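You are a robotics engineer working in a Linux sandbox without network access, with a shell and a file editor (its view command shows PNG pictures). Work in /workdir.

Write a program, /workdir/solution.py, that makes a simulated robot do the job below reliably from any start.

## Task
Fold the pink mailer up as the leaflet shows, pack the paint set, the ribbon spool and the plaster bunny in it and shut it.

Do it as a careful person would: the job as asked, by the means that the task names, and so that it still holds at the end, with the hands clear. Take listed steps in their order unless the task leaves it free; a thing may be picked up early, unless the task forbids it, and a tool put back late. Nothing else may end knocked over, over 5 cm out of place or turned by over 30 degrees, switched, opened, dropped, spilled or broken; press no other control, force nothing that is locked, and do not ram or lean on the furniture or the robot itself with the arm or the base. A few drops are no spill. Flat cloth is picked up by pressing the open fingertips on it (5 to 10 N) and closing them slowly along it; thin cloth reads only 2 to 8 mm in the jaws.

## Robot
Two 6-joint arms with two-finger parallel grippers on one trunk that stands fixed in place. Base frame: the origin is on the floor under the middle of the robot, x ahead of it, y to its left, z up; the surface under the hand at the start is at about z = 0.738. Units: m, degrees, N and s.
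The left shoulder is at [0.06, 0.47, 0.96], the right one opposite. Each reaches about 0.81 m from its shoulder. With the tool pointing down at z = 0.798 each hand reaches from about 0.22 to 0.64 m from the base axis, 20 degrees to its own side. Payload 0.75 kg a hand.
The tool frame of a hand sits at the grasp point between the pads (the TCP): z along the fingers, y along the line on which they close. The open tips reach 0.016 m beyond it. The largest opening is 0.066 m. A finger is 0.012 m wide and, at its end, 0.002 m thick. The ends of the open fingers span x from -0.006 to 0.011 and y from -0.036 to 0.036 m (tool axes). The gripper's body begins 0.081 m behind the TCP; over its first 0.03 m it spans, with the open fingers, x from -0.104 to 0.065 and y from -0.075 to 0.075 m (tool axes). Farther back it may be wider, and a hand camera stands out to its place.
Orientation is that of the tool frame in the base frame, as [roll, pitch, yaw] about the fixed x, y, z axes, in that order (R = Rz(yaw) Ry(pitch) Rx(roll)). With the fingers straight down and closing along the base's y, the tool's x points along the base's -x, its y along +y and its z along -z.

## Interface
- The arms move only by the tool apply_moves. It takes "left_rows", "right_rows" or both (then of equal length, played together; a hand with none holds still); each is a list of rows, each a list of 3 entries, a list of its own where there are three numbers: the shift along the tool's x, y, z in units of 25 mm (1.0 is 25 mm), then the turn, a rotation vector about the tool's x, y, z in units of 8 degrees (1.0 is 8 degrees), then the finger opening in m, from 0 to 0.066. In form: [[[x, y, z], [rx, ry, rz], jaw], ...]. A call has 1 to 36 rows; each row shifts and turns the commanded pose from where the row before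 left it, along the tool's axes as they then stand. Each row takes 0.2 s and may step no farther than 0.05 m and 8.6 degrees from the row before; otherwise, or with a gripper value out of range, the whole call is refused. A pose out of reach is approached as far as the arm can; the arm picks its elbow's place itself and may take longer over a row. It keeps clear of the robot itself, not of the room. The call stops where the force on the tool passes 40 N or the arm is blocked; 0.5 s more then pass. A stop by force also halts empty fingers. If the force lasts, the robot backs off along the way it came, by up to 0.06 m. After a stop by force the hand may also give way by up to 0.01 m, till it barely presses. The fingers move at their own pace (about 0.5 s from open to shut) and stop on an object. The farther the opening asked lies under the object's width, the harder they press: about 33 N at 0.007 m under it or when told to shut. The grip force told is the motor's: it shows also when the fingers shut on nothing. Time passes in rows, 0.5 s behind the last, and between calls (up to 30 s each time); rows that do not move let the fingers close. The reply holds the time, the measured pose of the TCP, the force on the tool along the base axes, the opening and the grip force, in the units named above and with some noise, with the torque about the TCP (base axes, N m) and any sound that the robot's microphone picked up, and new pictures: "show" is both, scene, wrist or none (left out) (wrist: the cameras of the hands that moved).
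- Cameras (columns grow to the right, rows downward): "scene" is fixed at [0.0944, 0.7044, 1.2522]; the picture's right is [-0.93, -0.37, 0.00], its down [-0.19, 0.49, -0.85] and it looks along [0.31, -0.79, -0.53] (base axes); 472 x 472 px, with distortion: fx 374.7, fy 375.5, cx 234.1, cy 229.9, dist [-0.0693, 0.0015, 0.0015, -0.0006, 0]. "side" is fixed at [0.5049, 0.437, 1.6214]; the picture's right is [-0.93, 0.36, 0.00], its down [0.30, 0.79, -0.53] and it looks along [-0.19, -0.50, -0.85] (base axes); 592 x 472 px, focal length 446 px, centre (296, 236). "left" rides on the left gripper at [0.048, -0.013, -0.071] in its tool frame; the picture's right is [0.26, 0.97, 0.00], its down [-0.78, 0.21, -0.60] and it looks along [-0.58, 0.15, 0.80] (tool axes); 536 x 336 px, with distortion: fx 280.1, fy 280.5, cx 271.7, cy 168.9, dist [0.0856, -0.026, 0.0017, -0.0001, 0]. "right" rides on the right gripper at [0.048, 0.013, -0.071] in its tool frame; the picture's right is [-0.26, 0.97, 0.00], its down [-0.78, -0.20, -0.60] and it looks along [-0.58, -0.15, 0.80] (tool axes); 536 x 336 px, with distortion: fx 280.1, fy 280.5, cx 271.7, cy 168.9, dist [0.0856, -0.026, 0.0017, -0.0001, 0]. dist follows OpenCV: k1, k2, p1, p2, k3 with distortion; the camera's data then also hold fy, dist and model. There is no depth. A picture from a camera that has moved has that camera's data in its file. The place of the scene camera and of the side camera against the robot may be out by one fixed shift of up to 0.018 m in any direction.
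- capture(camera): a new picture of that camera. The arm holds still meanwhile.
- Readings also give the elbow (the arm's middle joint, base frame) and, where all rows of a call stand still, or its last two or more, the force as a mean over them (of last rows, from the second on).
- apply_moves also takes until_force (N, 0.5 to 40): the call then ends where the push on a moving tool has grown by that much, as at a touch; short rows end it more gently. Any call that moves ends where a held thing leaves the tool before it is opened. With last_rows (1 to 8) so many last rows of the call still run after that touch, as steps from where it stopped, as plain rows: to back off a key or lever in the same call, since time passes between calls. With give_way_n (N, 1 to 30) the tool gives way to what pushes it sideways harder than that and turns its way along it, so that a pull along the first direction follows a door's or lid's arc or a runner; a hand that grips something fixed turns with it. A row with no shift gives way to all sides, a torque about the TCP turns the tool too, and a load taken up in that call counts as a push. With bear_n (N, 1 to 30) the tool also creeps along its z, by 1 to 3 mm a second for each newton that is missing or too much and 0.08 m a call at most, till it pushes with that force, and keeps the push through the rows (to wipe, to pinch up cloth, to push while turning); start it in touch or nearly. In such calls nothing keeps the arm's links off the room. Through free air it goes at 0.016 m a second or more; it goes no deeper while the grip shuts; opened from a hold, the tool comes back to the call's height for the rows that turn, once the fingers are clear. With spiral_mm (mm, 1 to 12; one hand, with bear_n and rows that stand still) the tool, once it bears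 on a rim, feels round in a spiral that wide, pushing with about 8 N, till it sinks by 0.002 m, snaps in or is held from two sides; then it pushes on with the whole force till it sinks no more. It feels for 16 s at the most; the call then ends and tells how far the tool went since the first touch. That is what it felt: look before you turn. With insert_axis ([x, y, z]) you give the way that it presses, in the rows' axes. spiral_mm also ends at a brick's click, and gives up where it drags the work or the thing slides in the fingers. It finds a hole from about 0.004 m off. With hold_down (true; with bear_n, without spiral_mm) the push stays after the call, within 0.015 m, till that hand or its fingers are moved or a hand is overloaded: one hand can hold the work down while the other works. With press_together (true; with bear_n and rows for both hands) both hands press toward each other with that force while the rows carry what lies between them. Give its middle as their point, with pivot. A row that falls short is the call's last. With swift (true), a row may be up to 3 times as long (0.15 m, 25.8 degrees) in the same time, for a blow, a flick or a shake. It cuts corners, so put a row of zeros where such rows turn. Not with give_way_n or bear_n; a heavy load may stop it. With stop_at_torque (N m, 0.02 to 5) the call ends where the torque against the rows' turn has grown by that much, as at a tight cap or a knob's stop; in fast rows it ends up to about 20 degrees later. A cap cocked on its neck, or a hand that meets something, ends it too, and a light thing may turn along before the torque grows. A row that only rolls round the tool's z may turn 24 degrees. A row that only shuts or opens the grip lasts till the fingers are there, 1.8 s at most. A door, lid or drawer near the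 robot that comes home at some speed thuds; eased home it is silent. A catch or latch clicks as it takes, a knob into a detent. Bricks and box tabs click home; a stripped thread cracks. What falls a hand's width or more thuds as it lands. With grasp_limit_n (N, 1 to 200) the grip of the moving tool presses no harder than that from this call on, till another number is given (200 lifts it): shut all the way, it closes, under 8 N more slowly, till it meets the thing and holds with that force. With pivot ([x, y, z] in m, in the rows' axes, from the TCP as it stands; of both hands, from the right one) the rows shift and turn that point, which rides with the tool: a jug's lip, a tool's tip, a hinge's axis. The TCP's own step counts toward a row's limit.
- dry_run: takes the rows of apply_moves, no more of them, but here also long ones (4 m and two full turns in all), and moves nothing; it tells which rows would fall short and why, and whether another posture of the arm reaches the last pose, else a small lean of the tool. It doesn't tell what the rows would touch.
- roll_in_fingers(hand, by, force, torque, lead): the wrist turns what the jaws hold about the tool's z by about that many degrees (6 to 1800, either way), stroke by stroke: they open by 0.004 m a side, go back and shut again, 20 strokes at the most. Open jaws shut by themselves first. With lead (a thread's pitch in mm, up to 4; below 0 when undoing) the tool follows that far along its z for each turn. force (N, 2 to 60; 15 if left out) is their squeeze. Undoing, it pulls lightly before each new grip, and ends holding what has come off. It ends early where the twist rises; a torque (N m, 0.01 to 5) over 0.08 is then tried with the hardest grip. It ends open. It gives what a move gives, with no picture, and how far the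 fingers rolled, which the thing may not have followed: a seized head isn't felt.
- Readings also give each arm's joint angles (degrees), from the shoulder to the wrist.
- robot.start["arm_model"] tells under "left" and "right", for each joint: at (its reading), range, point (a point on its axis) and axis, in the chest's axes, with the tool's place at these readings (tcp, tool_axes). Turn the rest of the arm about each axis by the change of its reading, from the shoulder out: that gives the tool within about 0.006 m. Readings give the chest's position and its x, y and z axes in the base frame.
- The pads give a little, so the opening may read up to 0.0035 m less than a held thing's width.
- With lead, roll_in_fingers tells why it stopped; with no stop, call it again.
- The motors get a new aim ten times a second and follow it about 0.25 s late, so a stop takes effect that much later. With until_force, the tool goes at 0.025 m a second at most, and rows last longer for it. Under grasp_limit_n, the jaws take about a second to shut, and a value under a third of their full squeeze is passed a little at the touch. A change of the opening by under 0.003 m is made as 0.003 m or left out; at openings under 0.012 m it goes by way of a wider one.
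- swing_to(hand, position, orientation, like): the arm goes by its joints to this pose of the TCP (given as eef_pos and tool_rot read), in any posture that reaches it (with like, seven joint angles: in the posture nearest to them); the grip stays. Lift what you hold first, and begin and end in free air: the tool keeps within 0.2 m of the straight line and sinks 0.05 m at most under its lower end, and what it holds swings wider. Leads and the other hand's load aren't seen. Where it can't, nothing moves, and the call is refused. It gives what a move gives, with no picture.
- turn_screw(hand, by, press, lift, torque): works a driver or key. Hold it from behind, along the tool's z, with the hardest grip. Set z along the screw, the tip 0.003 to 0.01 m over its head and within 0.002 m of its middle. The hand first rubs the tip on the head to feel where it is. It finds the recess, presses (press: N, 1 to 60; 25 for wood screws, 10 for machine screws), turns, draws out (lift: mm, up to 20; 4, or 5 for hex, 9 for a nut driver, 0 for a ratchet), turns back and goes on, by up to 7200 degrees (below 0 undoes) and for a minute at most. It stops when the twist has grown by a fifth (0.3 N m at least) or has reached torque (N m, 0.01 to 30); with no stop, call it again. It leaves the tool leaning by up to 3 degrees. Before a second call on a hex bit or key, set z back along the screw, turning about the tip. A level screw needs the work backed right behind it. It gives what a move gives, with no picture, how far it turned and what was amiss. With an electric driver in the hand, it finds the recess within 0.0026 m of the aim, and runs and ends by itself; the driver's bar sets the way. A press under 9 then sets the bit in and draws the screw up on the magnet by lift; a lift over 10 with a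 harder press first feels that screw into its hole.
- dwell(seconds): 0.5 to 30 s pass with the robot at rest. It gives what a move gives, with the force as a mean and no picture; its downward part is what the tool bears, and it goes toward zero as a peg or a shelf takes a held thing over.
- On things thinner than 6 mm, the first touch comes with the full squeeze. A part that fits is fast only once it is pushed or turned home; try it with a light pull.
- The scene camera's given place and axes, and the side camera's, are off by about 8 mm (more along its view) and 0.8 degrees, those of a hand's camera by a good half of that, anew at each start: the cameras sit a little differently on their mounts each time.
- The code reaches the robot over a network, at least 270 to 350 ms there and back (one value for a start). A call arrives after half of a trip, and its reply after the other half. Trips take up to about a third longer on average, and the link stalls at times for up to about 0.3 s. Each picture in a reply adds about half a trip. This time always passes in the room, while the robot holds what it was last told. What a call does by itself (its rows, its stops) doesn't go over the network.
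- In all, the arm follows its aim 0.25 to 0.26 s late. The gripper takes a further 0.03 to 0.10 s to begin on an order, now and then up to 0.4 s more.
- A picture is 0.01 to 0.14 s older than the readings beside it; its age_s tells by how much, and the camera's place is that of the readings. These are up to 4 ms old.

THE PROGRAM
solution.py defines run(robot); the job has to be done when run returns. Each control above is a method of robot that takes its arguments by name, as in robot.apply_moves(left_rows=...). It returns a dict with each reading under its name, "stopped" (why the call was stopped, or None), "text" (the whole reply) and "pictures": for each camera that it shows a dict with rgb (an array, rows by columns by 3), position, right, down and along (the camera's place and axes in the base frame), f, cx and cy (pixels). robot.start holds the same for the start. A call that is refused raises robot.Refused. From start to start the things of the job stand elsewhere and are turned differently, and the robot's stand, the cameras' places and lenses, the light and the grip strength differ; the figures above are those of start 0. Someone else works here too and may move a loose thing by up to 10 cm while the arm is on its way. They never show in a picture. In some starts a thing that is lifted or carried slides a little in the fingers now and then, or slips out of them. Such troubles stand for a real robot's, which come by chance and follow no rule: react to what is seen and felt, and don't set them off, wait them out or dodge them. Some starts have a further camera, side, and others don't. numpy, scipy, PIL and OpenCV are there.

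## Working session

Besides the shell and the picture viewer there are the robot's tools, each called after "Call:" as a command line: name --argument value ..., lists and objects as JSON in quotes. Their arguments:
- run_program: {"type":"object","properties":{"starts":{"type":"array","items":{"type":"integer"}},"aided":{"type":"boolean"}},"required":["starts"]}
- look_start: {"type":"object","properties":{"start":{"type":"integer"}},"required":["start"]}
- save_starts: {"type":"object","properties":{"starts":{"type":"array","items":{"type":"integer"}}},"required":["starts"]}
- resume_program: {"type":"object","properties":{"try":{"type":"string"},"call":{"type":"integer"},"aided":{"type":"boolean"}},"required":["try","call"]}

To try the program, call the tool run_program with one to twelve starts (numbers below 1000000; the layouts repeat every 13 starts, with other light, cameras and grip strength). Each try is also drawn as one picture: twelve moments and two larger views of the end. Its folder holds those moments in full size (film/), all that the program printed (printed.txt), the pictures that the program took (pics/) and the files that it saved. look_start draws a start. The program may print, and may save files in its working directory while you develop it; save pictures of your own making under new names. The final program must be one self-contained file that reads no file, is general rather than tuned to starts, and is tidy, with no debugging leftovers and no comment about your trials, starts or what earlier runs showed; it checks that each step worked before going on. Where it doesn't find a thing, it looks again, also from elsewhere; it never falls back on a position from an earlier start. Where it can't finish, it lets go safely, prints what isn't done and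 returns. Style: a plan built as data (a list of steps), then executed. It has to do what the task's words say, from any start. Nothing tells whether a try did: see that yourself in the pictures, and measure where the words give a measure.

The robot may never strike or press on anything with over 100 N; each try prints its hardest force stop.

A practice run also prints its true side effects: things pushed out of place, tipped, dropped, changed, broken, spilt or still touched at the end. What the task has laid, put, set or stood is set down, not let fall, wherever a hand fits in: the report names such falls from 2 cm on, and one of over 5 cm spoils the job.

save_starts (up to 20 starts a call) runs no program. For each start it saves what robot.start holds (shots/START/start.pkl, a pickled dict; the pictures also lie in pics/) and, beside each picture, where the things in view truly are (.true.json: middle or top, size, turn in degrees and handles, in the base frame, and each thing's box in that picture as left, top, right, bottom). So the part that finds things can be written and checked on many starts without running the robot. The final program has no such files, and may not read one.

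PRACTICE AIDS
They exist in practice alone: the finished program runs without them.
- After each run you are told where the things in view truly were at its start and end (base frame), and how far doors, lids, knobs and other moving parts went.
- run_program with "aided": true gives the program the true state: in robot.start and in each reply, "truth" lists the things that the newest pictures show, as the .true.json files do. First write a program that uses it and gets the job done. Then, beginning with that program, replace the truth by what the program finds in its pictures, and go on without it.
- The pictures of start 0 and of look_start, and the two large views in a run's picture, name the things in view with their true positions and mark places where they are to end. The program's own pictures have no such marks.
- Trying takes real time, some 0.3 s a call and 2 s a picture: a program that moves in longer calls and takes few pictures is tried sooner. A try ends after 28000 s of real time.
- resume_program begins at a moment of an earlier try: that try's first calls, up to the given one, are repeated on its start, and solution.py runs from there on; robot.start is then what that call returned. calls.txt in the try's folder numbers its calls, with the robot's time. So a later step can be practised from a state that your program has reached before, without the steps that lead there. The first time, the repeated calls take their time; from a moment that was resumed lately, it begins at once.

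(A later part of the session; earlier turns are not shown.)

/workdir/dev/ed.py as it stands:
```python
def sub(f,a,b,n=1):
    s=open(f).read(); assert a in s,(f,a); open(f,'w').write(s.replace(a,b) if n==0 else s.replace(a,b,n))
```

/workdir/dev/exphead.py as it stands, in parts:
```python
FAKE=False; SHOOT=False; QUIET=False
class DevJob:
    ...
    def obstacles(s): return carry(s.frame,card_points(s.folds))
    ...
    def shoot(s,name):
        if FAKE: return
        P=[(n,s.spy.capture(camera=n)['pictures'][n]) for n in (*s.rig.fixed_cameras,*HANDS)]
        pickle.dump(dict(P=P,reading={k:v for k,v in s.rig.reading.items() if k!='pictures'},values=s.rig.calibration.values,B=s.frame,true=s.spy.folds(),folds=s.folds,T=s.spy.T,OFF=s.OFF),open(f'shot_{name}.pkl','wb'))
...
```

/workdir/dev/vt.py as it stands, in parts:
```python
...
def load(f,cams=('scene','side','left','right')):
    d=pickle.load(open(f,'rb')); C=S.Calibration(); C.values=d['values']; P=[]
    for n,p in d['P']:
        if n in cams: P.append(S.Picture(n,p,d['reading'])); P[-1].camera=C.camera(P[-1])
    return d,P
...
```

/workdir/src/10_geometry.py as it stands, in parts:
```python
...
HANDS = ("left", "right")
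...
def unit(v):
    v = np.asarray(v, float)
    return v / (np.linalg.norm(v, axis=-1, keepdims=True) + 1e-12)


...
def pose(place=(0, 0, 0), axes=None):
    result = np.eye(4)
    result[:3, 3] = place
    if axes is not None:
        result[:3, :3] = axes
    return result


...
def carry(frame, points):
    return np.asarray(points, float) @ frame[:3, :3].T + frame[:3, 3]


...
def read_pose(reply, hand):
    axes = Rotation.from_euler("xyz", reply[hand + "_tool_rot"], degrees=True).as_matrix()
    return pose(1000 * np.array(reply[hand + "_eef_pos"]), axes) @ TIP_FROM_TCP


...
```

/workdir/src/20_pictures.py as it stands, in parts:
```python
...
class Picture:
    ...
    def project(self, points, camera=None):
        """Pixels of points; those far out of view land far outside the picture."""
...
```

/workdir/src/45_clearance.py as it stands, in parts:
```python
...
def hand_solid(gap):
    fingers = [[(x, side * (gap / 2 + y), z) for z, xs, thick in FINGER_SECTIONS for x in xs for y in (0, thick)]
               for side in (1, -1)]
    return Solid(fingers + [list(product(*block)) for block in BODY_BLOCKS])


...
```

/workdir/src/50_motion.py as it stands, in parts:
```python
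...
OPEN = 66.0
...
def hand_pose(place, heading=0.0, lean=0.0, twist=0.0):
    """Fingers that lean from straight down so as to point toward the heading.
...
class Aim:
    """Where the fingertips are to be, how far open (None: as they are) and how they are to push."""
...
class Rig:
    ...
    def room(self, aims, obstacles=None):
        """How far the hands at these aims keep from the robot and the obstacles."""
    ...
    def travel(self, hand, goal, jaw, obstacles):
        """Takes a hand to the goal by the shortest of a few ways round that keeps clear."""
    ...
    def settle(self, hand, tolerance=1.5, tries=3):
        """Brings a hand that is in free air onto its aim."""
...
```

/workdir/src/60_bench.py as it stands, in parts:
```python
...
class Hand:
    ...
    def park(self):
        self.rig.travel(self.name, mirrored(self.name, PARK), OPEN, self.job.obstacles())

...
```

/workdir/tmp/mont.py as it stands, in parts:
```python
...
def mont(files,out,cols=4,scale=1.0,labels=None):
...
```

```bash
cd /workdir && cat dev/devkit.py dev/exphead.py dev/exp_half.py dev/exp.py dev/fake.py dev/design.py dev/layouts.py dev/vis0.py dev/vt.py mk outs out dev/lg.py dev/ed.py tmp/mont.py
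```

```text
# ================= dev only
import pickle, os, traceback
np.set_printoptions(precision=1,suppress=True,linewidth=220)
class Spy:
    """logs calls"""
    def __init__(s,robot,n=0):
        s.r=robot; s.start=robot.start; s.Refused=robot.Refused; s.n=n; s.log=[]; s.T={}; s.seen={}; s.note(robot.start); s.rig=None
    def note(s,rep):
        for t in rep.get('truth',[]): k=t['name'].replace('pink mailer ',''); s.T[k]=t; s.seen[k]=s.n
    def __getattr__(s,name):
        f=getattr(s.r,name)
        def call(**kw):
            rep=f(**kw); s.n+=1; s.note(rep)
            s.log.append(dict(n=s.n,call=name,rep={k:v for k,v in rep.items() if k!='pictures'},arms={h:(a.aim.copy(),a.sense.copy(),a.command.copy()) for h,a in s.rig.arms.items()}))
            for l in rep['text'].split('\n'):
                if not l.startswith(('t:','left_','right_','chest','taken','truth')) and 'joints allow' not in l: print('   !',s.n,l[:260])
            return rep
        return call
    def box(s):
        m=s.T['pink mailer']; return level_pose(*(1000*np.array(m['centre'])-[0,0,1.5]),m['yaw']+90)
    def folds(s,fresh=False): return {k:t['now'] for k,t in s.T.items() if 'now' in t and (not fresh or s.seen[k]==s.n)}
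    def say(s):
        if 'pink mailer' not in s.T: return ''
        m=s.T['pink mailer']
        now={'@':f"{round(1000*m['centre'][0])},{round(1000*m['centre'][1])},{m['yaw']+90:.0f}",'t':str(m['tilt']),**{''.join(w[0] for w in k.split()).upper():str(round(a)) for k,a in sorted(s.folds().items())}}
        old=s.__dict__.get('said',{}); s.said=now
        return ' '.join(k+v for k,v in now.items() if old.get(k,'0')!=v)
def dump_state(rig,name,**extra):
    pickle.dump(dict(n=rig.robot.n,values=rig.calibration.values,arms={h:dict(a.__dict__) for h,a in rig.arms.items()},cams=rig.fixed_cameras,T=rig.robot.T,reading={k:v for k,v in rig.reading.items() if k!='pictures'},**extra),open(f'state_{name}.pkl','wb'))
    print('== state',name,'at call',rig.robot.n)
def make_rig(robot,state=None):
    if state: robot.start.update({k:v for k,v in state['reading'].items() if k not in robot.start})
    spy=Spy(robot,state['n'] if state else 0); rig=Rig(spy); spy.rig=rig
    if state:
        rig.calibration.values=state['values']; rig.fixed_cameras=state['cams']
        for h,a in rig.arms.items(): a.__dict__.update(state['arms'][h])
        for k,t in state['T'].items():
            if k not in spy.T and 'truth' in robot.start: spy.T[k]=t; spy.seen[k]=0
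    return rig
FAKE=False; SHOOT=False; QUIET=False
class DevJob:
    def __init__(s,rig,st):
        s.rig=rig; s.spy=rig.robot; s.frame=st.get('B',rig.calibration.blank); s.OFF=st.get('OFF',s.frame@inverse(s.spy.box()))
        s.folds=st.get('folds',{}); s.hands={h:Hand(s,h) for h in HANDS}; s.left,s.right=s.hands.values()
    def locate(s):
        if FAKE: return
        old=s.frame; s.frame=s.OFF@s.spy.box(); s.frame[2,3]=old[2,3]; d=distance(old,s.frame)
        if d[0]>4 or d[1]>2: print('  locate off',np.array(d))
        if SHOOT: s.shoot(s.spy.n)
    def obstacles(s): return carry(s.frame,card_points(s.folds))
    def save(s,name):
        if not FAKE: dump_state(s.rig,name,B=s.frame,OFF=s.OFF,folds=s.folds); s.spy.said={}; print('==  ',s.spy.say())
    def expect(s,d={},**k): s.folds.update(d); s.folds.update({a.replace('_',' '):b for a,b in k.items()})
    def shoot(s,name):
        if FAKE: return
        P=[(n,s.spy.capture(camera=n)['pictures'][n]) for n in (*s.rig.fixed_cameras,*HANDS)]
        pickle.dump(dict(P=P,reading={k:v for k,v in s.rig.reading.items() if k!='pictures'},values=s.rig.calibration.values,B=s.frame,true=s.spy.folds(),folds=s.folds,T=s.spy.T,OFF=s.OFF),open(f'shot_{name}.pkl','wb'))
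    def wait(s,t): s.rig.reading=s.spy.dwell(seconds=t); print('  wait',t,s.spy.say())
_follow=Hand.follow
def follow(s,*a,**k):
    _follow(s,*a,**k); import sys
    f=sys._getframe(1)
    if QUIET: return
    if f.f_code.co_name in('hold_down','let_up') and k.get('speed')!=20 or f.f_code.co_name=='hook' and k.get('speed')!=25: return
    A=s.aim[:3,3]; print(s.job.spy.n,s.name[0],f.f_code.co_name[:5],*np.round(A).astype(int),'e',*np.round(s.tip[:3,3]-A).astype(int),'g',round(s.gap,1),s.job.spy.say())
Hand.follow=follow
def run(robot):
    global rig,spy,job
    st=pickle.load(open('/workdir/runs/'+STATE,'rb')) if FAKE or robot.start['t']>1 else None
    rig=make_rig(robot,st); spy=rig.robot
    try:
        if not st: calibrate(rig); print('cal',rig.calibration.errors(),rig.fixed_cameras); dump_state(rig,'cal')
        job=DevJob(rig,st or {}); body(job)
    except Exception as e: print('FAIL',repr(e)[:200],'|',' > '.join(f'{f.name}:{f.line[:50]}' for f in traceback.extract_tb(e.__traceback__)[2:5]),'|',spy.n,spy.say())
    pickle.dump(spy.log,open('log.pkl','wb')); print('\n'*3000)
STATE='004_start9/state_cal.pkl'; SHOOT=True; QUIET=True
def body(job):
    raise_back_wall(job); job.save('back'); raise_front_wall(job); job.save('front')
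    job.right.let_up(); job.right.park(); job.locate()
    hold_front_wall(job.right); job.right.slide_to(EAR_PLACE); job.locate()
    fold_ear(job,'left','back'); fold_ear(job,'left','front'); job.right.let_go(); job.right.park(); job.locate()
    hold_front_wall(job.left); job.locate()
    fold_ear(job,'right','back'); fold_ear(job,'right','front'); job.right.park(); job.save('ears')
    for side in ('right','left'):
        if side=='left': hold_front_wall(job.right)
        raise_side_wall(job,side); job.save('r'+side); roll_side_wall(job,side); lock_side_wall(job,side)
        job.hands[OTHER[side]].park(); job.locate(); job.save(side)
    job.left.park(); job.locate(); job.save('walls')
STATE='058_start9/state_entry.pkl'
def body(job):
    press_lid(job); job.wait(10); job.left.park(); job.save('shut')
"""dry run of solution.py against a kinematic stand-in: reach and clearance only"""
import sys,pickle,os,io,contextlib; sys.path[:0]=['/workdir','/workdir/dev']
import solution as S, numpy as np
from scipy.spatial.transform import Rotation
st=pickle.load(open('/workdir/runs/'+S.STATE,'rb'))
if os.environ.get('LAY'):
    from vis0 import truth
    m=truth(int(os.environ['LAY']))['pink mailer']; st['B']=S.level_pose(*(1000*np.array(m['centre'])-[0,0,1.5]),m['yaw']+90)
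class Fake:
    class Refused(Exception): pass
    def __init__(s): s.start=dict(st['reading'],pictures={})
    def rep(s):
        r=dict(s.start,text='',stopped=None,truth=[])
        for h,a in S.rig.arms.items():
            T=S.forward(h,a.aim)@S.inverse(S.TIP_FROM_TCP)
            r[h+'_eef_pos']=T[:3,3]/1000; r[h+'_tool_rot']=Rotation.from_matrix(T[:3,:3]).as_euler('xyz',degrees=True); r[h+'_joint angles']=np.insert(a.aim,2,0); r[h+'_finger_gap']=max(a.jaw,2)/1000
        return r
    def apply_moves(s,**k): return s.rep()
    dwell=swing_to=apply_moves
S.FAKE=True; S.Rig.look=lambda s,n:None
from design import clr
LAST=[0]
def v2(s,ways):
    import traceback; fr=[f for f in traceback.extract_stack() if f.filename.endswith('solution.py')]
    tips={k:s.tip(k) for k in S.HANDS}; g={k:s.gap(k) for k in S.HANDS}; worst={}; n=len(next(iter(ways.values()))); stop=False
    def note(k,v,i,lim):
        if v<lim and v<worst.get(k,(1e9,))[0]: worst[k]=(v,i)
    for i,stage in enumerate(zip(*ways.values())):
        for h,a in zip(ways,stage):
            q=s.calibration.joints_for(h,a.pose); tips[h],g[h]=a.pose,a.jaw
            if q is None: note(h[0]+':FAR',0,i,1); stop=True; continue
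            m=np.minimum(q-S.JOINT_RANGE[:,0],S.JOINT_RANGE[:,1]-q); note(f'{h[0]}:J{m.argmin()+1}',m.min(),i,2); note(h[0]+':q3',q[2],i,42)
            note(h[0]+':platform',S.off_platform(S.forward(h,q+S.give(h,q,a.push)),a.jaw),i,10)
        note('hands',S.hands_apart(tips,g),i,9)
        for h in list(ways)[:1]:
            for k,v in clr(S.inverse(S.job.frame)@tips[h],g[h],S.job.folds).items():
                if (not k.endswith('.f') or os.environ.get('F')) and 'slide_to' not in fr[2].line: note(h[0]+':'+k,v,i,3)
    key={k:round(v/3) for k,(v,i) in worst.items()}; new=key!=LAST[0]; LAST[0]=key
    if worst and new: print('VET',fr[2].line[:48],'|',' '.join(f'{k}={v:.0f}@{i}' for k,(v,i) in worst.items()),f'/{n}',file=sys.stderr)
    if stop: raise S.Trouble('far')
S.Rig.vet=v2
os.chdir('/workdir/tmp'); b=io.StringIO()
with contextlib.redirect_stdout(b): S.run(Fake())
t=b.getvalue().strip(); print('calls',S.spy.n-st['n'], t[t.index('FAIL'):] if 'FAIL' in t else 'ok')
import sys; sys.path.insert(0,'/workdir')
import solution as S, numpy as np, cv2
PTS={}
for n,p in S.PANELS.items():
    c=p.corners; e=[a+(b-a)*t for a,b in zip(c,np.roll(c,-1,0)) for t in np.linspace(0,1,int(np.linalg.norm(b-a)/5)+2)]
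    g=[(x,y,1.5) for x in np.arange(c[:,0].min(),c[:,0].max(),16) for y in np.arange(c[:,1].min(),c[:,1].max(),16) if cv2.pointPolygonTest(c[:,:2].astype(np.float32),(float(x),float(y)),False)>0]
    PTS[n]=np.array(e+g)
PARTS=['f','f','rail','D405','cam','wrist']
def ab(n): return ''.join(w[0] for w in n.split()).upper()
def clr(T,gap,folds):
    """clearance of a hand (mailer frame) from each raised panel"""
    sol=S.hand_solid(round(gap)); out={}; I=S.inverse(T)
    for n,F in S.panel_frames(folds).items():
        P=S.carry(F,PTS[n])
        if P[:,2].max()<5: continue
        P=S.carry(I,P); d=[(P@h.equations[:,:3].T+h.equations[:,3]).max(-1).min()-1.5 for h in sol.hulls]
        out[ab(n)+'.'+PARTS[int(np.argmin(d))]]=min(d)
    P=S.carry(T,sol.points[sol.points[:,2]<-20]); out['table']=P[:,2].min()
    return out
from solution import *
from scipy.optimize import differential_evolution
FRAME=[level_pose(382,30,739,0)]
def margins(hands,folds,touch={}):
    """hands: name -> (pose in the hand's own mirrored frame, gap, push)"""
    B=FRAME[0]; out={}; tips={}; g={}
    for h,(T,gap,push) in hands.items():
        T=mirrored(h,T); tips[h],g[h]=B@T,gap; q=backward(h,tips[h])
        if q is None: out[h[0]+':far']=-40-(np.linalg.norm(carry(tips[h],-TIP_FROM_WRIST)-SHOULDER[h])-600); continue
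        m=np.minimum(q-JOINT_RANGE[:,0],JOINT_RANGE[:,1]-q); out[f'{h[0]}:J{m.argmin()+1}']=2*m.min(); out[h[0]+':q3']=q[2]-32
        out[h[0]+':platform']=off_platform(forward(h,q+give(h,q,B[:3,:3]@(np.array([1,SIDE[h],1])*push))),gap)-6
        for k,v in clr(T,gap,folds).items():
            if k!='table' and not (k.endswith('.f') and k[:-2] in touch.get(h,())): out[h[0]+':'+k]=v
        out[h[0]+':table']=carry(T,hand_solid(round(gap)).points[hand_solid(round(gap)).points[:,2]<-50])[:,2].min()-3
    if len(hands)>1: out['hands']=hands_apart(tips,g)-4
    return out
def worst(stages):
    w={}
    for i,st in enumerate(stages):
        for k,v in margins(*st).items():
            if v<w.get(k,(1e9,))[0]: w[k]=(v,i)
    return w
def show(stages,n=6): print('  '.join(f'{k}={v:.0f}@{i}' for k,(v,i) in sorted(worst(stages).items(),key=lambda e:e[1])[:n]))
def optimise(make,x0,extra=lambda x:0,sd=10,it=22,n=24,seed=0):
    rng=np.random.default_rng(seed); m=np.array(x0,float); C=np.eye(len(m))*np.square(sd); best=(1e9,m)
    def cost(x):
        v=np.array([v for v,_ in worst(make(*x)).values()]); return 2*np.log(np.exp(-v/2).sum()+np.exp(-11))+extra(x)
    for _ in range(it):
        xs=rng.multivariate_normal(m,C,n); c=np.array([cost(x) for x in xs]); o=np.argsort(c)[:n//4]
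        if c[o[0]]<best[0]: best=c[o[0]],xs[o[0]]
        d=xs[o]-m; C=0.7*C+0.3*d.T@d/len(o); m=xs[o].mean(0)
    x=np.round(best[1]); print(x.astype(int).tolist(),round(-best[0],1),end='  '); show(make(*x)); return x
def holder(u,v,heading,lean,flip=0,jaw=66,f=20):
    T=hand_pose((u,v,0),heading,lean,heading+180*flip); return shifted(T,(3-lowest(T,jaw))*Z),jaw,-f*Z
BOX={'front wall':89,'back wall':89,**{f'{s} {p}':90 for s in HANDS for p in('front ear','back ear','outer wall','wall top','inner wall')}}
def A(a): a=a if isinstance(a,Aim) else Aim(a,3); return a.pose,a.jaw,a.push
np.set_printoptions(precision=0,suppress=True,linewidth=200)
import sys; sys.path[:0]=['/workdir/dev','/workdir']
from vis0 import truth
import numpy as np, cv2, solution as S
def tray(s):
    T=truth(s); sp=T['ribbon spool']; b=np.array(T['plaster bunny']['centre'])[:2]*1000; c=np.array(sp['centre'])[:2]*1000
    d=S.unit(b-c); n=np.array([-d[1],d[0]]); m=(b+c)/2
    return np.array([m+a*130*d+e*60*n for a,e in ((-1,-1),(-1,1),(1,1),(1,-1))]),[np.array(T[k]['centre'])[:2]*1000 for k in ('ribbon spool','paint set','plaster bunny')]
if __name__=='__main__':
    im=np.full((720,1000,3),255,np.uint8)
    def px(P): P=np.array(P,float).reshape(-1,2); return np.c_[400-P[:,1],820-P[:,0]].astype(np.int32)
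    for x in range(100,900,100): cv2.line(im,*map(tuple,px([(x,400),(x,-600)]).tolist()),(220,220,220)); cv2.putText(im,str(x),tuple(px((x,400))[0].tolist()),0,0.4,(0,0,0))
    for y in range(-500,400,100): cv2.line(im,*map(tuple,px([(100,y),(820,y)]).tolist()),(220,220,220)); cv2.putText(im,str(y),tuple(px((805,y))[0].tolist()),0,0.4,(0,0,0))
    rng=np.random.default_rng(1)
    for s in range(13):
        c=tuple(int(v) for v in rng.integers(0,200,3)); P,I=tray(s); cv2.polylines(im,[px(P)],True,c,1)
        for p,k in zip(I,'spb'): cv2.putText(im,f'{k}{s}',tuple((px(p)[0]+(-8,4)).tolist()),0,0.4,c)
        cv2.putText(im,str(s),tuple(px(P[P[:,1].argmax()])[0].tolist()),0,0.5,c)
    for pl,c in (((395,40,-8),(200,0,200)),((375,0,0),(0,0,255)),((318,102,24),(255,150,0))):
        cv2.polylines(im,[px(S.carry(S.level_pose(pl[0],pl[1],0,pl[2]),np.c_[S.OUTLINE,0*S.OUTLINE[:,0]])[:,:2])],True,c,1)
    cv2.line(im,*map(tuple,px([(230,-20),(600,-370)]).tolist()),(0,0,0))
    cv2.imwrite('/workdir/tmp/a.png',im)
import numpy as np, cv2, pickle, json, glob
def project(cam,P):
    d=np.asarray(P,float)-cam['position']
    z=d@cam['along']; x=d@cam['right']/z; y=d@cam['down']/z
    if 'dist' in cam:
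        k1,k2,p1,p2,k3=cam['dist']; r2=x*x+y*y; k=1+k1*r2+k2*r2*r2+k3*r2**3
        x,y=x*k+2*p1*x*y+p2*(r2+2*x*x), y*k+p1*(r2+2*y*y)+2*p2*x*y
    return np.stack([cam['f']*x+cam['cx'],cam.get('fy',cam['f'])*y+cam['cy']],-1)
def truth(s):
    T={}
    for f in glob.glob(f'shots/{s}/pics/*.true.json'):
        for t in json.load(open(f))['things']: T[t['name']]=t
    return T
def mframe(m):
    a=np.radians(m['yaw']+90); return np.array(m['centre']),np.array([[np.cos(a),-np.sin(a),0],[np.sin(a),np.cos(a),0],[0,0,1]])
def rectify(cam,c,R,k=2):
    u=np.arange(330*k,-150*k,-1)/k/1000; v=np.arange(260*k,-260*k,-1)/k/1000
    U,V=np.meshgrid(u,v,indexing='ij'); P=c+np.stack([U,V,0*U+0.0015],-1)@R.T
    m=project(cam,P).astype(np.float32)
    return cv2.remap(cam['rgb'],m[...,0],m[...,1],cv2.INTER_CUBIC)
"""vt.py glob [cams] [reach] [wide]: tracker against truth on saved shots"""
import sys,glob,pickle,time; sys.path[:0]=['/workdir','/workdir/dev','/workdir/tmp']
import numpy as np, solution as S, cv2
from design import ab
np.set_printoptions(precision=1,suppress=True)
def load(f,cams=('scene','side','left','right')):
    d=pickle.load(open(f,'rb')); C=S.Calibration(); C.values=d['values']; P=[]
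    for n,p in d['P']:
        if n in cams: P.append(S.Picture(n,p,d['reading'])); P[-1].camera=C.camera(P[-1])
    return d,P
def draw(P,shape,out='/workdir/tmp/r.png'):
    from mont import mont
    ims=[]
    for p in P:
        im=p.rgb.copy(); m=S.RimMatch(p,shape)
        cv2.drawContours(im,cv2.findContours(S.silhouette(p,shape.parts()),cv2.RETR_LIST,1)[0],-1,(0,0,255),1)
        for q,e in zip(m.pixels,m.misfit(shape)): cv2.circle(im,tuple(np.round(q).astype(int).tolist()),1,(0,255,0) if abs(e)<2 else (255,0,0),-1)
        ims.append(im)
    mont(ims,out,2,1.0)
if __name__=='__main__':
    cams=sys.argv[2].split(',') if len(sys.argv)>2 and sys.argv[2] else ('scene','side','left','right'); reach=float(sys.argv[3]) if len(sys.argv)>3 else 15
    rng=np.random.default_rng(1)
    for f in sorted(glob.glob('/workdir/runs/'+sys.argv[1]),key=lambda f:(f.split('/')[-2],int(f.split('_')[-1][:-4]))):
        d,P=load(f,cams); B=d['B']; true=d['true']
        doubts={n:(4 if abs(true.get(n,0))>3 else 1) for n in S.CREASES}
        if true.get('back wall',0)>3: doubts.update({'back wall':8,'lid':8})
        folds={n:true.get(n,0)+rng.normal()*doubts[n]*0.7 for n in S.CREASES}
        t=time.time(); sh,q=S.track(P,B@S.level_pose(*rng.normal(size=2)*reach*.8,0,rng.normal()*reach/3),folds,reach,doubts)
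        E=S.inverse(B)@sh.frame
        print(f.split('runs/')[1][4:-4],f'q{q:.2f}',np.r_[E[:2,3],S.yaw_of(E)],' '.join(f'{ab(n)}{a-true.get(n,0):+.0f}' for n,a in sh.folds.items() if abs(a-true.get(n,0))>2.5),f'{time.time()-t:.1f}s')
#!/bin/bash
cd /workdir; cat src/[1-7]* dev/devkit.py dev/exphead.py dev/exp.py > solution.py; python3 dev/fake.py
#!/bin/bash
# outs [run number] [width]: printed.txt of every start of a run
n=${1:-$(ls /workdir/runs | sort | tail -1 | cut -d_ -f1)}
for d in /workdir/runs/${n}_*; do echo "## $(basename $d)"; grep -v '^$' $d/printed.txt | cut -c1-${2:-200}; done
#!/bin/bash
d=$(ls -dt /workdir/runs/*/ | head -1); echo $d; grep -v '^$' $d/printed.txt | cut -c1-${1:-240}
"""lg.py run state from to hand: tip in true mailer frame per call"""
import pickle,numpy as np,sys
sys.path.insert(0,'/workdir')
import solution as S
run,state,a,b,h=sys.argv[1:6]
L=pickle.load(open(f'/workdir/runs/{run}/log.pkl','rb')); st=pickle.load(open('/workdir/runs/'+state,'rb'))
C=S.Calibration(); C.values=st['values']; T=dict(st['T']); old={}
for l in L:
    r=l['rep']
    for t in r.get('truth',[]): T[t['name'].replace('pink mailer ','')]=t
    if int(a)<=l['n']<=int(b) and l['call']!='capture':
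        m=T['pink mailer']; B=st['OFF']@S.level_pose(*(1000*np.array(m['centre'])-[0,0,1.5]),m['yaw']+90); B[2,3]=st['B'][2,3]
        tip,aim=(S.mirrored(h,S.inverse(B)@C.true_pose(h,q)) for q in (S.read_joints(r,h),l['arms'][h][0])); g=1000*r[h+'_finger_gap']
        now={''.join(w[0] for w in k.split()).upper():round(t['now']) for k,t in T.items() if 'now' in t}; now['z']=m['centre'][2]
        print(l['n'],'tip',tip[:3,3],'e',(tip-aim)[:3,3],'g',round(g,1),'fingers',S.carry(tip,[(0,g/2,0),(0,-g/2,0)])[:,1:].ravel(),r[h+'_contact_force'],{k:v for k,v in now.items() if old and old.get(k)!=v}); old=now
def sub(f,a,b,n=1):
    s=open(f).read(); assert a in s,(f,a); open(f,'w').write(s.replace(a,b) if n==0 else s.replace(a,b,n))
import sys
from PIL import Image, ImageDraw
def mont(files,out,cols=4,scale=1.0,labels=None):
    ims=[Image.open(f).convert('RGB') if isinstance(f,str) else Image.fromarray(f) for f in files]
    w=int(max(i.width for i in ims)*scale);h=int(max(i.height for i in ims)*scale)
    rows=(len(ims)+cols-1)//cols
    M=Image.new('RGB',(w*cols,h*rows))
    for k,i in enumerate(ims):
        i=i.resize((int(i.width*scale),int(i.height*scale)),Image.LANCZOS)
        d=ImageDraw.Draw(i); d.text((3,3),labels[k] if labels else (files[k].split('/')[-1] if isinstance(files[k],str) else str(k)),fill=(0,255,0))
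        M.paste(i,((k%cols)*w,(k//cols)*h))
    M.save(out)
if __name__=='__main__':
    mont(sys.argv[4:],sys.argv[1],int(sys.argv[2]),float(sys.argv[3]))
```

```bash
cd /workdir && ls runs | tail -20; ls runs/059_start9 runs/059_start9/film | head -30; cat shots/9/pics/000_scene.true.json | python3 -c "
import json,sys
d=json.load(sys.stdin)
for t in d['things']: print(t)
"
```

```text
046_start9
047_start9
048_start9
049_start9
050_start9
051_start9
052_start9
053_start0
053_start11
053_start3
053_start6
054_start0
054_start11
054_start3
054_start6
055_start9
056_start9
057_start9
058_start9
059_start9
runs/059_start9:
calls.txt
film
film.png
log.pkl
printed.txt
solution.py
state_shut.pkl

runs/059_start9/film:
00_866s.png
01_866s.png
02_912s.png
03_912s.png
04_912s.png
05_912s.png
06_962s.png
07_962s.png
08_962s.png
09_962s.png
10_993s.png
11_993s.png
{'name': 'pink mailer', 'centre': [0.335, -0.019, 0.742], 'size': [0.186, 0.118, 0.003], 'yaw': -77.0, 'tilt': 0, 'foot_top_z': [0.741, 0.744], 'box': [247, 279, 349, 334]}
{'name': 'paint set', 'centre': [0.558, -0.388, 0.757], 'size': [0.08, 0.03, 0.022], 'yaw': -171.0, 'tilt': 0, 'foot_top_z': [0.746, 0.768], 'box': [154, 231, 185, 245]}
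{'name': 'pink mailer inside', 'top': [0.339, -0.018, 0.744], 'size': [0.142, 0.091], 'yaw': -77.0}
{'name': 'ribbon spool', 'centre': [0.55, -0.318, 0.756], 'size': [0.048, 0.048, 0.02], 'yaw': -174.0, 'tilt': 0, 'foot_top_z': [0.746, 0.766], 'box': [165, 241, 184, 256]}
{'name': 'plaster bunny', 'centre': [0.566, -0.468, 0.776], 'size': [0.058, 0.037, 0.059], 'yaw': -84.0, 'tilt': 0, 'foot_top_z': [0.746, 0.805], 'box': [158, 212, 173, 233]}
{'name': 'pink mailer back wall', 'centre': [0.426, 0.001, 0.742], 'moves': 'turns', 'axis': [0.22, -0.98, 0.0], 'pivot': [0.393, -0.007, 0.742], 'now': -0.0, 'shut_open': [90.0, 0.0], 'box': [217, 289, 293, 343]}
{'name': 'pink mailer left outer wall', 'centre': [0.307, 0.106, 0.742], 'moves': 'turns', 'axis': [0.98, 0.22, 0.0], 'pivot': [0.315, 0.072, 0.742], 'now': -0.0, 'shut_open': [90.0, 0.0], 'box': [294, 319, 375, 357]}
{'name': 'pink mailer left back ear', 'centre': [0.4, 0.114, 0.742], 'handles': [[0.391, 0.133, 0.742]], 'moves': 'turns', 'axis': [0.98, 0.22, 0.0], 'pivot': [0.407, 0.089, 0.742], 'now': 0.0, 'shut_open': [90.0, 0.0], 'box': [259, 332, 307, 358]}
{'name': 'pink mailer front wall', 'centre': [0.244, -0.04, 0.742], 'moves': 'turns', 'axis': [-0.22, 0.98, 0.0], 'pivot': [0.277, -0.032, 0.742], 'now': 0.0, 'shut_open': [90.0, 0.0], 'box': [296, 274, 377, 319]}
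{'name': 'pink mailer left wall top', 'centre': [0.299, 0.143, 0.742], 'moves': 'turns', 'axis': [0.98, 0.22, 0.0], 'pivot': [0.3, 0.139, 0.742], 'now': 0.0, 'shut_open': [90.0, 0.0], 'box': [318, 339, 375, 358]}
{'name': 'pink mailer left front ear', 'centre': [0.22, 0.074, 0.742], 'handles': [[0.219, 0.095, 0.742]], 'moves': 'turns', 'axis': [0.98, 0.22, 0.0], 'pivot': [0.223, 0.048, 0.742], 'now': -0.0, 'shut_open': [90.0, 0.0], 'box': [349, 311, 390, 334]}
{'name': 'pink mailer right outer wall', 'centre': [0.363, -0.144, 0.742], 'moves': 'turns', 'axis': [-0.98, -0.22, 0.0], 'pivot': [0.355, -0.11, 0.742], 'now': -0.0, 'shut_open': [90.0, 0.0], 'box': [233, 267, 296, 289]}
{'name': 'pink mailer right back ear', 'centre': [0.45, -0.113, 0.742], 'handles': [[0.451, -0.134, 0.742]], 'moves': 'turns', 'axis': [-0.98, -0.22, 0.0], 'pivot': [0.446, -0.087, 0.742], 'now': 0.0, 'shut_open': [90.0, 0.0], 'box': [214, 279, 246, 294]}
{'name': 'pink mailer lid', 'centre': [0.516, 0.021, 0.742], 'moves': 'turns', 'axis': [0.22, -0.98, 0.0], 'pivot': [0.46, 0.008, 0.742], 'now': -0.0, 'shut_open': [90.0, 0.0], 'box': [163, 297, 255, 355]}
{'name': 'pink mailer left inner wall', 'centre': [0.291, 0.179, 0.742], 'handles': [[0.285, 0.205, 0.742]], 'moves': 'turns', 'axis': [0.98, 0.22, 0.0], 'pivot': [0.298, 0.146, 0.742], 'now': 0.0, 'shut_open': [90.0, 0.0], 'box': [320, 341, 403, 384]}
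{'name': 'pink mailer right front ear', 'centre': [0.27, -0.153, 0.742], 'handles': [[0.279, -0.172, 0.742]], 'moves': 'turns', 'axis': [-0.98, -0.22, 0.0], 'pivot': [0.262, -0.128, 0.742], 'now': -0.0, 'shut_open': [90.0, 0.0], 'box': [286, 266, 321, 279]}
```

View /workdir/start0/pics/000_side.png

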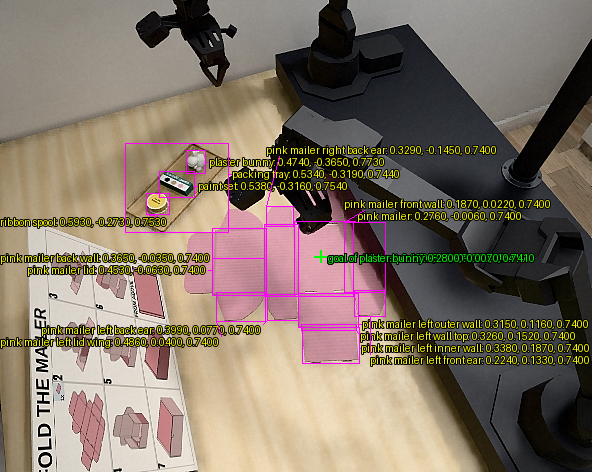

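View /workdir/start0/pics/000_right.png

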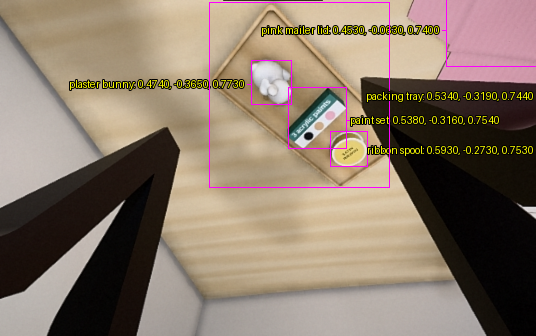

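```bash
cd /workdir && cat > dev/exp.py <<'EOF'
STATE='004_start9/state_cal.pkl'; QUIET=True
CAM=np.array([45,13,-87.]); SIGHT=unit([-0.45,-0.11,0.88])
def view_pose(target,d,heading,lean,twist): return hand_pose(target,heading,lean,twist)@pose(-(CAM+d*SIGHT))
def body(job):
    rig=job.rig
    if FAKE: return
    job.left.park()
    rig.travel('right',hand_pose((420,-320,1030),0,0,180-20),OPEN,job.obstacles()); rig.settle('right',tries=0)
    job.shoot('high')
    P={k:carry(job.OFF,1000*np.array(job.spy.T[k]['centre'])) for k in ('plaster bunny','paint set','ribbon spool')}
    obst=np.vstack([job.obstacles()]+[p+np.array(list(product((-30,0,30),repeat=3))) for p in P.values()])
    n=0
    for k,views in (('plaster bunny',[(190,t+180,l,t) for l in (0,25) for t in (range(-150,181,45) if l==0 else range(165,-170,-45))]+[(190,t,28,t) for t in (0,90)]),('paint set',[(190,t+180,0,t) for t in (0,90)]),('ribbon spool',[(190,t+180,0,t) for t in (90,0)])):
        for v in views:
            T=view_pose(P[k],*v)
            if not rig.room({'right':Aim(T,OPEN)},obst)>10: continue
            try: rig.travel('right',T,OPEN,obst)
            except Trouble as e: print(e); continue
            rig.settle('right',tries=0); job.shoot(f'i{n}',('right',)); n+=1
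    print(n)
EOF
python3 - <<'EOF'
import sys; sys.path.insert(0,'/workdir/dev')
from ed import sub
sub('/workdir/dev/exphead.py',"def shoot(s,name):","def shoot(s,name,cams=None):")
sub('/workdir/dev/exphead.py',"for n in (*s.rig.fixed_cameras,*HANDS)]","for n in cams or (*s.rig.fixed_cameras,*HANDS)]")
EOF
./mk
```

```text
calls 0 ok
```

Call:
run_program --starts '[9,2,7]' --aided true

```text
start 9: the program ran to its end; ended at 199 s after 81 calls; force stops 0; side effects: none; picture: runs/060_start9/film.png
truly, at the start (base frame, m): pink mailer middle [0.335, -0.019, 0.742], turned -77.0 degrees; paint set middle [0.558, -0.388, 0.757], turned -171.0 degrees; pink mailer inside top [0.339, -0.018, 0.744], turned -77.0 degrees; ribbon spool middle [0.55, -0.318, 0.756], turned -174.0 degrees; plaster bunny middle [0.566, -0.468, 0.776], turned -84.0 degrees; pink mailer back wall middle [0.426, 0.001, 0.742], turned to -0.0 degrees (shut 90.0, open 0.0); pink mailer left outer wall middle [0.307, 0.106, 0.742], turned to -0.0 degrees (shut 90.0, open 0.0); pink mailer left back ear middle [0.4, 0.114, 0.742], turned to 0.0 degrees (shut 90.0, open 0.0); pink mailer front wall middle [0.244, -0.04, 0.742], turned to 0.0 degrees (shut 90.0, open 0.0); pink mailer left wall top middle [0.299, 0.143, 0.742], turned to 0.0 degrees (shut 90.0, open 0.0); pink mailer left front ear middle [0.22, 0.074, 0.742], turned to -0.0 degrees (shut 90.0, open 0.0); pink mailer right outer wall middle [0.363, -0.144, 0.742], turned to -0.0 degrees (shut 90.0, open 0.0); pink mailer right back ear middle [0.45, -0.113, 0.742], turned to 0.0 degrees (shut 90.0, open 0.0); pink mailer lid middle [0.516, 0.021, 0.742], turned to -0.0 degrees (shut 90.0, open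 0.0); pink mailer left inner wall middle [0.291, 0.179, 0.742], turned to 0.0 degrees (shut 90.0, open 0.0); pink mailer right front ear middle [0.27, -0.153, 0.742], turned to -0.0 degrees (shut 90.0, open 0.0)
truly, at the end (base frame, m): pink mailer middle [0.335, -0.019, 0.742], turned -77.0 degrees; paint set middle [0.558, -0.388, 0.757], turned -171.0 degrees; pink mailer inside top [0.339, -0.018, 0.744], turned -77.0 degrees; ribbon spool middle [0.55, -0.318, 0.756], turned -174.0 degrees; plaster bunny middle [0.566, -0.468, 0.776], turned -84.0 degrees; packing tray middle [0.558, -0.393, 0.747], turned -174.0 degrees; pink mailer left inner wall middle [0.291, 0.179, 0.742], turned to 0.0 degrees (shut 90.0, open 0.0); pink mailer right inner wall middle [0.379, -0.218, 0.742], turned to 0.0 degrees (shut 90.0, open 0.0); pink mailer right lid wing middle [0.54, -0.084, 0.742], turned to 0.0 degrees (shut 90.0, open 0.0); pink mailer right back ear middle [0.45, -0.113, 0.742], turned to 0.0 degrees (shut 90.0, open 0.0); pink mailer left wall top middle [0.299, 0.143, 0.742], turned to 0.0 degrees (shut 90.0, open 0.0); pink mailer right wall top middle [0.371, -0.181, 0.742], turned to 0.0 degrees (shut 90.0, open 0.0); pink mailer left outer wall middle [0.307, 0.106, 0.742], turned to -0.0 degrees (shut 90.0, open 0.0); pink mailer left back ear middle [0.4, 0.114, 0.742], turned to 0.0 degrees (shut 90.0, open 0.0); pink mailer right outer wall middle [0.363, -0.144, 0.742], turned to -0.0 degrees (shut 90.0, open 0.0); pink mailer left lid wing middle [0.493, 0.126, 0.742], turned to 0.0 degrees (shut 90.0, open 0.0)
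truly, parts that move: pink mailer back wall turns from 90 (shut) to 0 (open) degrees: -0 at the start, -0 to -0 on the way, -0 at the end; pink mailer left outer wall turns from 90 (shut) to 0 (open) degrees: -0 at the start, -0 to -0 on the way, -0 at the end; pink mailer left back ear turns from 90 (shut) to 0 (open) degrees: 0 at the start, 0 to 0 on the way, 0 at the end; pink mailer front wall turns from 90 (shut) to 0 (open) degrees: 0 at the start, 0 to 0 on the way, 0 at the end; pink mailer left wall top turns from 90 (shut) to 0 (open) degrees: 0 at the start, 0 to 0 on the way, 0 at the end; pink mailer left front ear turns from 90 (shut) to 0 (open) degrees: -0 at the start, -0 to -0 on the way, -0 at the end; pink mailer right outer wall turns from 90 (shut) to 0 (open) degrees: -0 at the start, -0 to -0 on the way, -0 at the end; pink mailer right back ear turns from 90 (shut) to 0 (open) degrees: 0 at the start, 0 to 0 on the way, 0 at the end

start 2: the program ran to its end; ended at 212 s after 84 calls; force stops 0; side effects: none; picture: runs/060_start2/film.png
truly, at the start (base frame, m): pink mailer middle [0.322, 0.016, 0.742], turned -62.0 degrees; paint set middle [0.387, -0.375, 0.757], turned -38.0 degrees; pink mailer inside top [0.325, 0.018, 0.744], turned -62.0 degrees; ribbon spool middle [0.341, -0.428, 0.756], turned -41.0 degrees; plaster bunny middle [0.44, -0.316, 0.775], turned 49.0 degrees; pink mailer right outer wall middle [0.381, -0.098, 0.742], turned to -0.0 degrees (shut 90.0, open 0.0); pink mailer back wall middle [0.405, 0.059, 0.742], turned to -0.0 degrees (shut 90.0, open 0.0); pink mailer front wall middle [0.239, -0.027, 0.742], turned to 0.0 degrees (shut 90.0, open 0.0); pink mailer right back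 ear middle [0.457, -0.045, 0.742], turned to 0.0 degrees (shut 90.0, open 0.0); pink mailer right wall top middle [0.398, -0.131, 0.742], turned to 0.0 degrees (shut 90.0, open 0.0); pink mailer right front ear middle [0.294, -0.13, 0.742], turned to -0.0 degrees (shut 90.0, open 0.0); pink mailer right inner wall middle [0.416, -0.164, 0.742], turned to 0.0 degrees (shut 90.0, open 0.0); pink mailer left outer wall middle [0.262, 0.129, 0.742], turned to -0.0 degrees (shut 90.0, open 0.0); packing tray middle [0.39, -0.372, 0.747], turned -41.0 degrees; pink mailer left back ear middle [0.35, 0.161, 0.742], turned to 0.0 degrees (shut 90.0, open 0.0); pink mailer lid middle [0.486, 0.101, 0.742], turned to -0.0 degrees (shut 90.0, open 0.0)
truly, at the end (base frame, m): pink mailer middle [0.322, 0.016, 0.742], turned -62.0 degrees; paint set middle [0.387, -0.375, 0.757], turned -38.0 degrees; pink mailer inside top [0.325, 0.018, 0.744], turned -62.0 degrees; ribbon spool middle [0.341, -0.428, 0.756], turned -41.0 degrees; plaster bunny middle [0.44, -0.316, 0.775], turned 49.0 degrees; packing tray middle [0.39, -0.372, 0.747], turned -41.0 degrees; pink mailer right inner wall middle [0.416, -0.164, 0.742], turned to 0.0 degrees (shut 90.0, open 0.0); pink mailer left inner wall middle [0.228, 0.196, 0.742], turned to 0.0 degrees (shut 90.0, open 0.0); pink mailer left back ear middle [0.35, 0.161, 0.742], turned to 0.0 degrees (shut 90.0, open 0.0); pink mailer left lid wing middle [0.436, 0.197, 0.742], turned to 0.0 degrees (shut 90.0, open 0.0); pink mailer left wall top middle [0.245, 0.163, 0.742], turned to 0.0 degrees (shut 90.0, open 0.0); pink mailer right wall top middle [0.398, -0.131, 0.742], turned to 0.0 degrees (shut 90.0, open 0.0); pink mailer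 right front ear middle [0.294, -0.13, 0.742], turned to -0.0 degrees (shut 90.0, open 0.0); pink mailer left outer wall middle [0.262, 0.129, 0.742], turned to -0.0 degrees (shut 90.0, open 0.0); pink mailer right outer wall middle [0.381, -0.098, 0.742], turned to -0.0 degrees (shut 90.0, open 0.0); pink mailer lid middle [0.486, 0.101, 0.742], turned to -0.0 degrees (shut 90.0, open 0.0)
truly, parts that move: pink mailer right outer wall turns from 90 (shut) to 0 (open) degrees: -0 at the start, -0 to -0 on the way, -0 at the end; pink mailer back wall turns from 90 (shut) to 0 (open) degrees: -0 at the start, -0 to -0 on the way, -0 at the end; pink mailer front wall turns from 90 (shut) to 0 (open) degrees: 0 at the start, 0 to 0 on the way, 0 at the end; pink mailer right back ear turns from 90 (shut) to 0 (open) degrees: 0 at the start, 0 to 0 on the way, 0 at the end; pink mailer right wall top turns from 90 (shut) to 0 (open) degrees: 0 at the start, 0 to 0 on the way, 0 at the end; pink mailer right front ear turns from 90 (shut) to 0 (open) degrees: -0 at the start, -0 to -0 on the way, -0 at the end; pink mailer right inner wall turns from 90 (shut) to 0 (open) degrees: 0 at the start, 0 to 0 on the way, 0 at the end; pink mailer left outer wall turns from 90 (shut) to 0 (open) degrees: -0 at the start, -0 to -0 on the way, -0 at the end

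start 7: the program ran to its end; ended at 232 s after 87 calls; force stops 0; side effects: none; picture: runs/060_start7/film.png
truly, at the start (base frame, m): pink mailer middle [0.316, -0.009, 0.732], turned -98.0 degrees; paint set middle [0.526, -0.303, 0.747], turned 132.0 degrees; pink mailer inside top [0.32, -0.009, 0.734], turned -98.0 degrees; ribbon spool middle [0.58, -0.259, 0.746], turned 129.0 degrees; plaster bunny middle [0.463, -0.353, 0.766], turned -141.0 degrees; pink mailer back wall middle [0.408, -0.022, 0.732], turned to -0.0 degrees (shut 90.0, open 0.0); pink mailer left back ear middle [0.423, 0.093, 0.732], turned to 0.0 degrees (shut 90.0, open 0.0); pink mailer left outer wall middle [0.334, 0.118, 0.732], turned to -0.0 degrees (shut 90.0, open 0.0); pink mailer front wall middle [0.223, 0.005, 0.732], turned to -0.0 degrees (shut 90.0, open 0.0); pink mailer right back ear middle [0.39, -0.137, 0.732], turned to 0.0 degrees (shut 90.0, open 0.0); pink mailer right outer wall middle [0.297, -0.135, 0.732], turned to -0.0 degrees (shut 90.0, open 0.0); pink mailer lid middle [0.499, -0.035, 0.732], turned to -0.0 degrees (shut 90.0, open 0.0); pink mailer left wall top middle [0.339, 0.156, 0.732], turned to 0.0 degrees (shut 90.0, open 0.0); pink mailer left front ear middle [0.241, 0.12, 0.732], turned to -0.0 degrees (shut 90.0, open 0.0); packing tray middle [0.522, -0.306, 0.737], turned 129.0 degrees; pink mailer left lid wing middle [0.515, 0.072, 0.732], turned to 0.0 degrees (shut 90.0, open 0.0)
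truly, at the end (base frame, m): pink mailer middle [0.316, -0.009, 0.732], turned -98.0 degrees; paint set middle [0.526, -0.303, 0.747], turned 132.0 degrees; pink mailer inside top [0.32, -0.009, 0.734], turned -98.0 degrees; ribbon spool middle [0.58, -0.259, 0.746], turned 129.0 degrees; plaster bunny middle [0.463, -0.353, 0.766], turned -141.0 degrees; packing tray middle [0.522, -0.306, 0.737], turned 129.0 degrees; pink mailer right lid wing middle [0.484, -0.142, 0.732], turned to 0.0 degrees (shut 90.0, open 0.0); pink mailer tuck flap middle [0.587, -0.047, 0.732], turned to -0.0 degrees (shut 90.0, open 0.0); pink mailer left inner wall middle [0.344, 0.192, 0.732], turned to 0.0 degrees (shut 90.0, open 0.0); pink mailer left wall top middle [0.339, 0.156, 0.732], turned to 0.0 degrees (shut 90.0, open 0.0); pink mailer lid middle [0.499, -0.035, 0.732], turned to -0.0 degrees (shut 90.0, open 0.0); pink mailer right back ear middle [0.39, -0.137, 0.732], turned to 0.0 degrees (shut 90.0, open 0.0); pink mailer left outer wall middle [0.334, 0.118, 0.732], turned to -0.0 degrees (shut 90.0, open 0.0); pink mailer left front ear middle [0.241, 0.12, 0.732], turned to -0.0 degrees (shut 90.0, open 0.0); pink mailer left back ear middle [0.423, 0.093, 0.732], turned to 0.0 degrees (shut 90.0, open 0.0); pink mailer back wall middle [0.408, -0.022, 0.732], turned to -0.0 degrees (shut 90.0, open 0.0)
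truly, parts that move: pink mailer back wall turns from 90 (shut) to 0 (open) degrees: -0 at the start, -0 to -0 on the way, -0 at the end; pink mailer left back ear turns from 90 (shut) to 0 (open) degrees: 0 at the start, 0 to 0 on the way, 0 at the end; pink mailer left outer wall turns from 90 (shut) to 0 (open) degrees: -0 at the start, -0 to -0 on the way, -0 at the end; pink mailer front wall turns from 90 (shut) to 0 (open) degrees: -0 at the start, -0 to -0 on the way, -0 at the end; pink mailer right back ear turns from 90 (shut) to 0 (open) degrees: 0 at the start, 0 to 0 on the way, 0 at the end; pink mailer right outer wall turns from 90 (shut) to 0 (open) degrees: -0 at the start, -0 to -0 on the way, -0 at the end; pink mailer lid turns from 90 (shut) to 0 (open) degrees: -0 at the start, -0 to -0 on the way, -0 at the end; pink mailer left wall top turns from 90 (shut) to 0 (open) degrees: 0 at the start, 0 to 0 on the way, 0 at the end
```

```bash
cd /workdir && ./outs && cat > tmp/a.py <<'EOF'
import sys,glob; sys.path[:0]=['/workdir','/workdir/dev','/workdir/tmp']
import numpy as np, solution as S, cv2
from vt import load
from mont import mont
ims=[]
for st in (9,2,7):
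  for f in sorted(glob.glob(f'runs/060_start{st}/shot_i*'),key=lambda f:int(f.split('_i')[-1][:-4]))[:12]:
    d,P=load(f); p=P[0]; c=S.carry(d['OFF'],1000*np.array(d['T']['plaster bunny']['centre'])); q=p.project(c)
    ims.append(cv2.getRectSubPix(p.rgb,(130,130),tuple(q.tolist())))
mont(ims,'tmp/a.png',9,1.1)
EOF
python3 tmp/a.py
```

```text
## 060_start2
cal [0.1 0.2 0.3 0.3 0.3 0.5 0.3 0.2 0.3 0.3 0.2 0.2 0.3 0.2 0.4 0.4] ['scene', 'side']
== state cal at call 35
the right hand finds no clear way
19
## 060_start7
cal [0.1 0.2 0.3 0.3 0.4 0.2 0.3 0.3 0.4 0.3 0.2 0.2 0.3 0.3 0.2 0.2] ['scene', 'side']
== state cal at call 35
the right hand finds no clear way
the right hand finds no clear way
20
## 060_start9
cal [0.2 0.2 0.3 0.4 0.2 0.3 0.3 0.3 0.3 0.3 0.1 0.2 0.3 0.2 0.2 0.3] ['scene', 'side']
== state cal at call 35
the right hand finds no clear way
   ! 66 the right wrist leant on something, up to 16 N
   ! 66 stops so far: 1
   ! 66 stopped in row 8 (right hand): the arm was blocked; the commanded pose is now the measured one
stopped in row 8 (right hand): the arm was blocked; the commanded pose is now the measured one
   ! 67 stops so far: 1
   ! 69 stops so far: 1
   ! 71 stops so far: 1
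   ! 72 stops so far: 1
   ! 74 stops so far: 1
   ! 75 stops so far: 1
   ! 77 stops so far: 1
   ! 79 stops so far: 1
   ! 80 stops so far: 1
17
```

View /workdir/tmp/a.png

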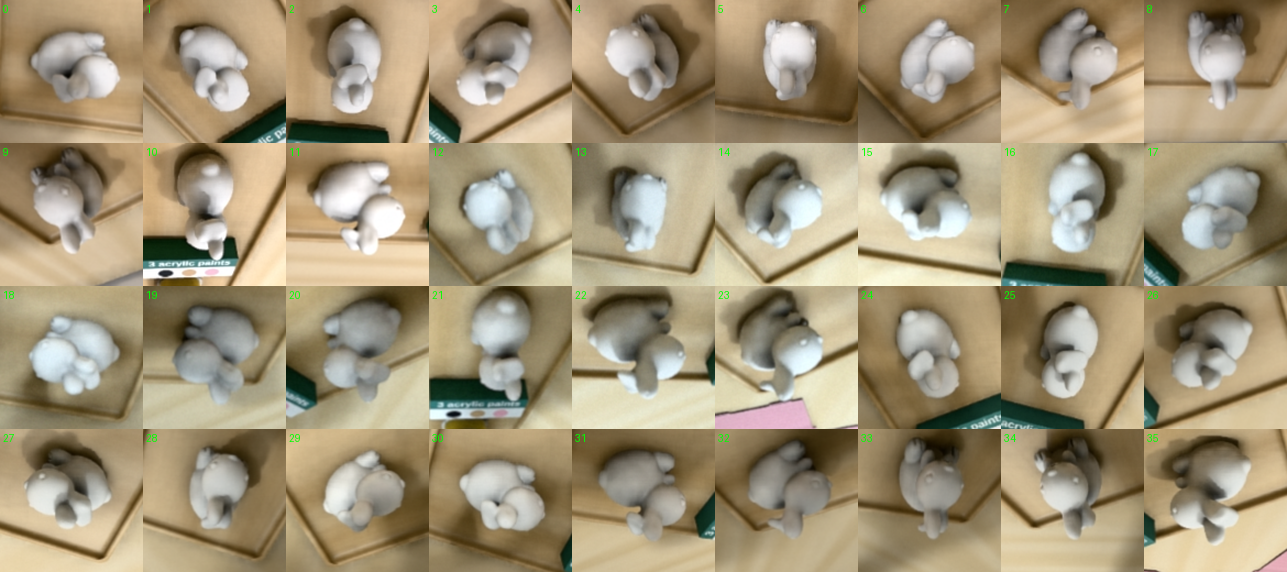

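```bash
cd /workdir && cat > tmp/b.py <<'EOF'
import sys,glob,pickle; sys.path[:0]=['/workdir','/workdir/dev','/workdir/tmp']
import numpy as np, solution as S, cv2
from vt import load
from mont import mont
L=pickle.load(open('runs/060_start9/log.pkl','rb'))
for l in L:
    if l['n']==66:
        T=S.read_pose(l['rep'],'right'); P=S.carry(T,S.hand_solid(66).points); print(T,P.min(0),P.max(0),S.carry(T,-S.TIP_FROM_WRIST),l['rep']['right_elbow'])
ims=[]
for st in (9,2,7):
    d,P=load(f'runs/060_start{st}/shot_high.pkl'); ims+=[p.rgb for p in P if p.name!='left']
mont(ims,'tmp/a.png',3,0.75)
EOF
python3 tmp/b.py
```

```text
[[   0.1   -1.    -0.1  561.3]
 [  -0.9   -0.1    0.4 -526.5]
 [  -0.4    0.    -0.9  827.8]
 [   0.     0.     0.     1. ]] [ 489.3 -656.8  825.4] [ 646.4 -468.2 1062.9] [ 573.6 -608.  1027.1] [0.303, -0.5351, 1.134]
```

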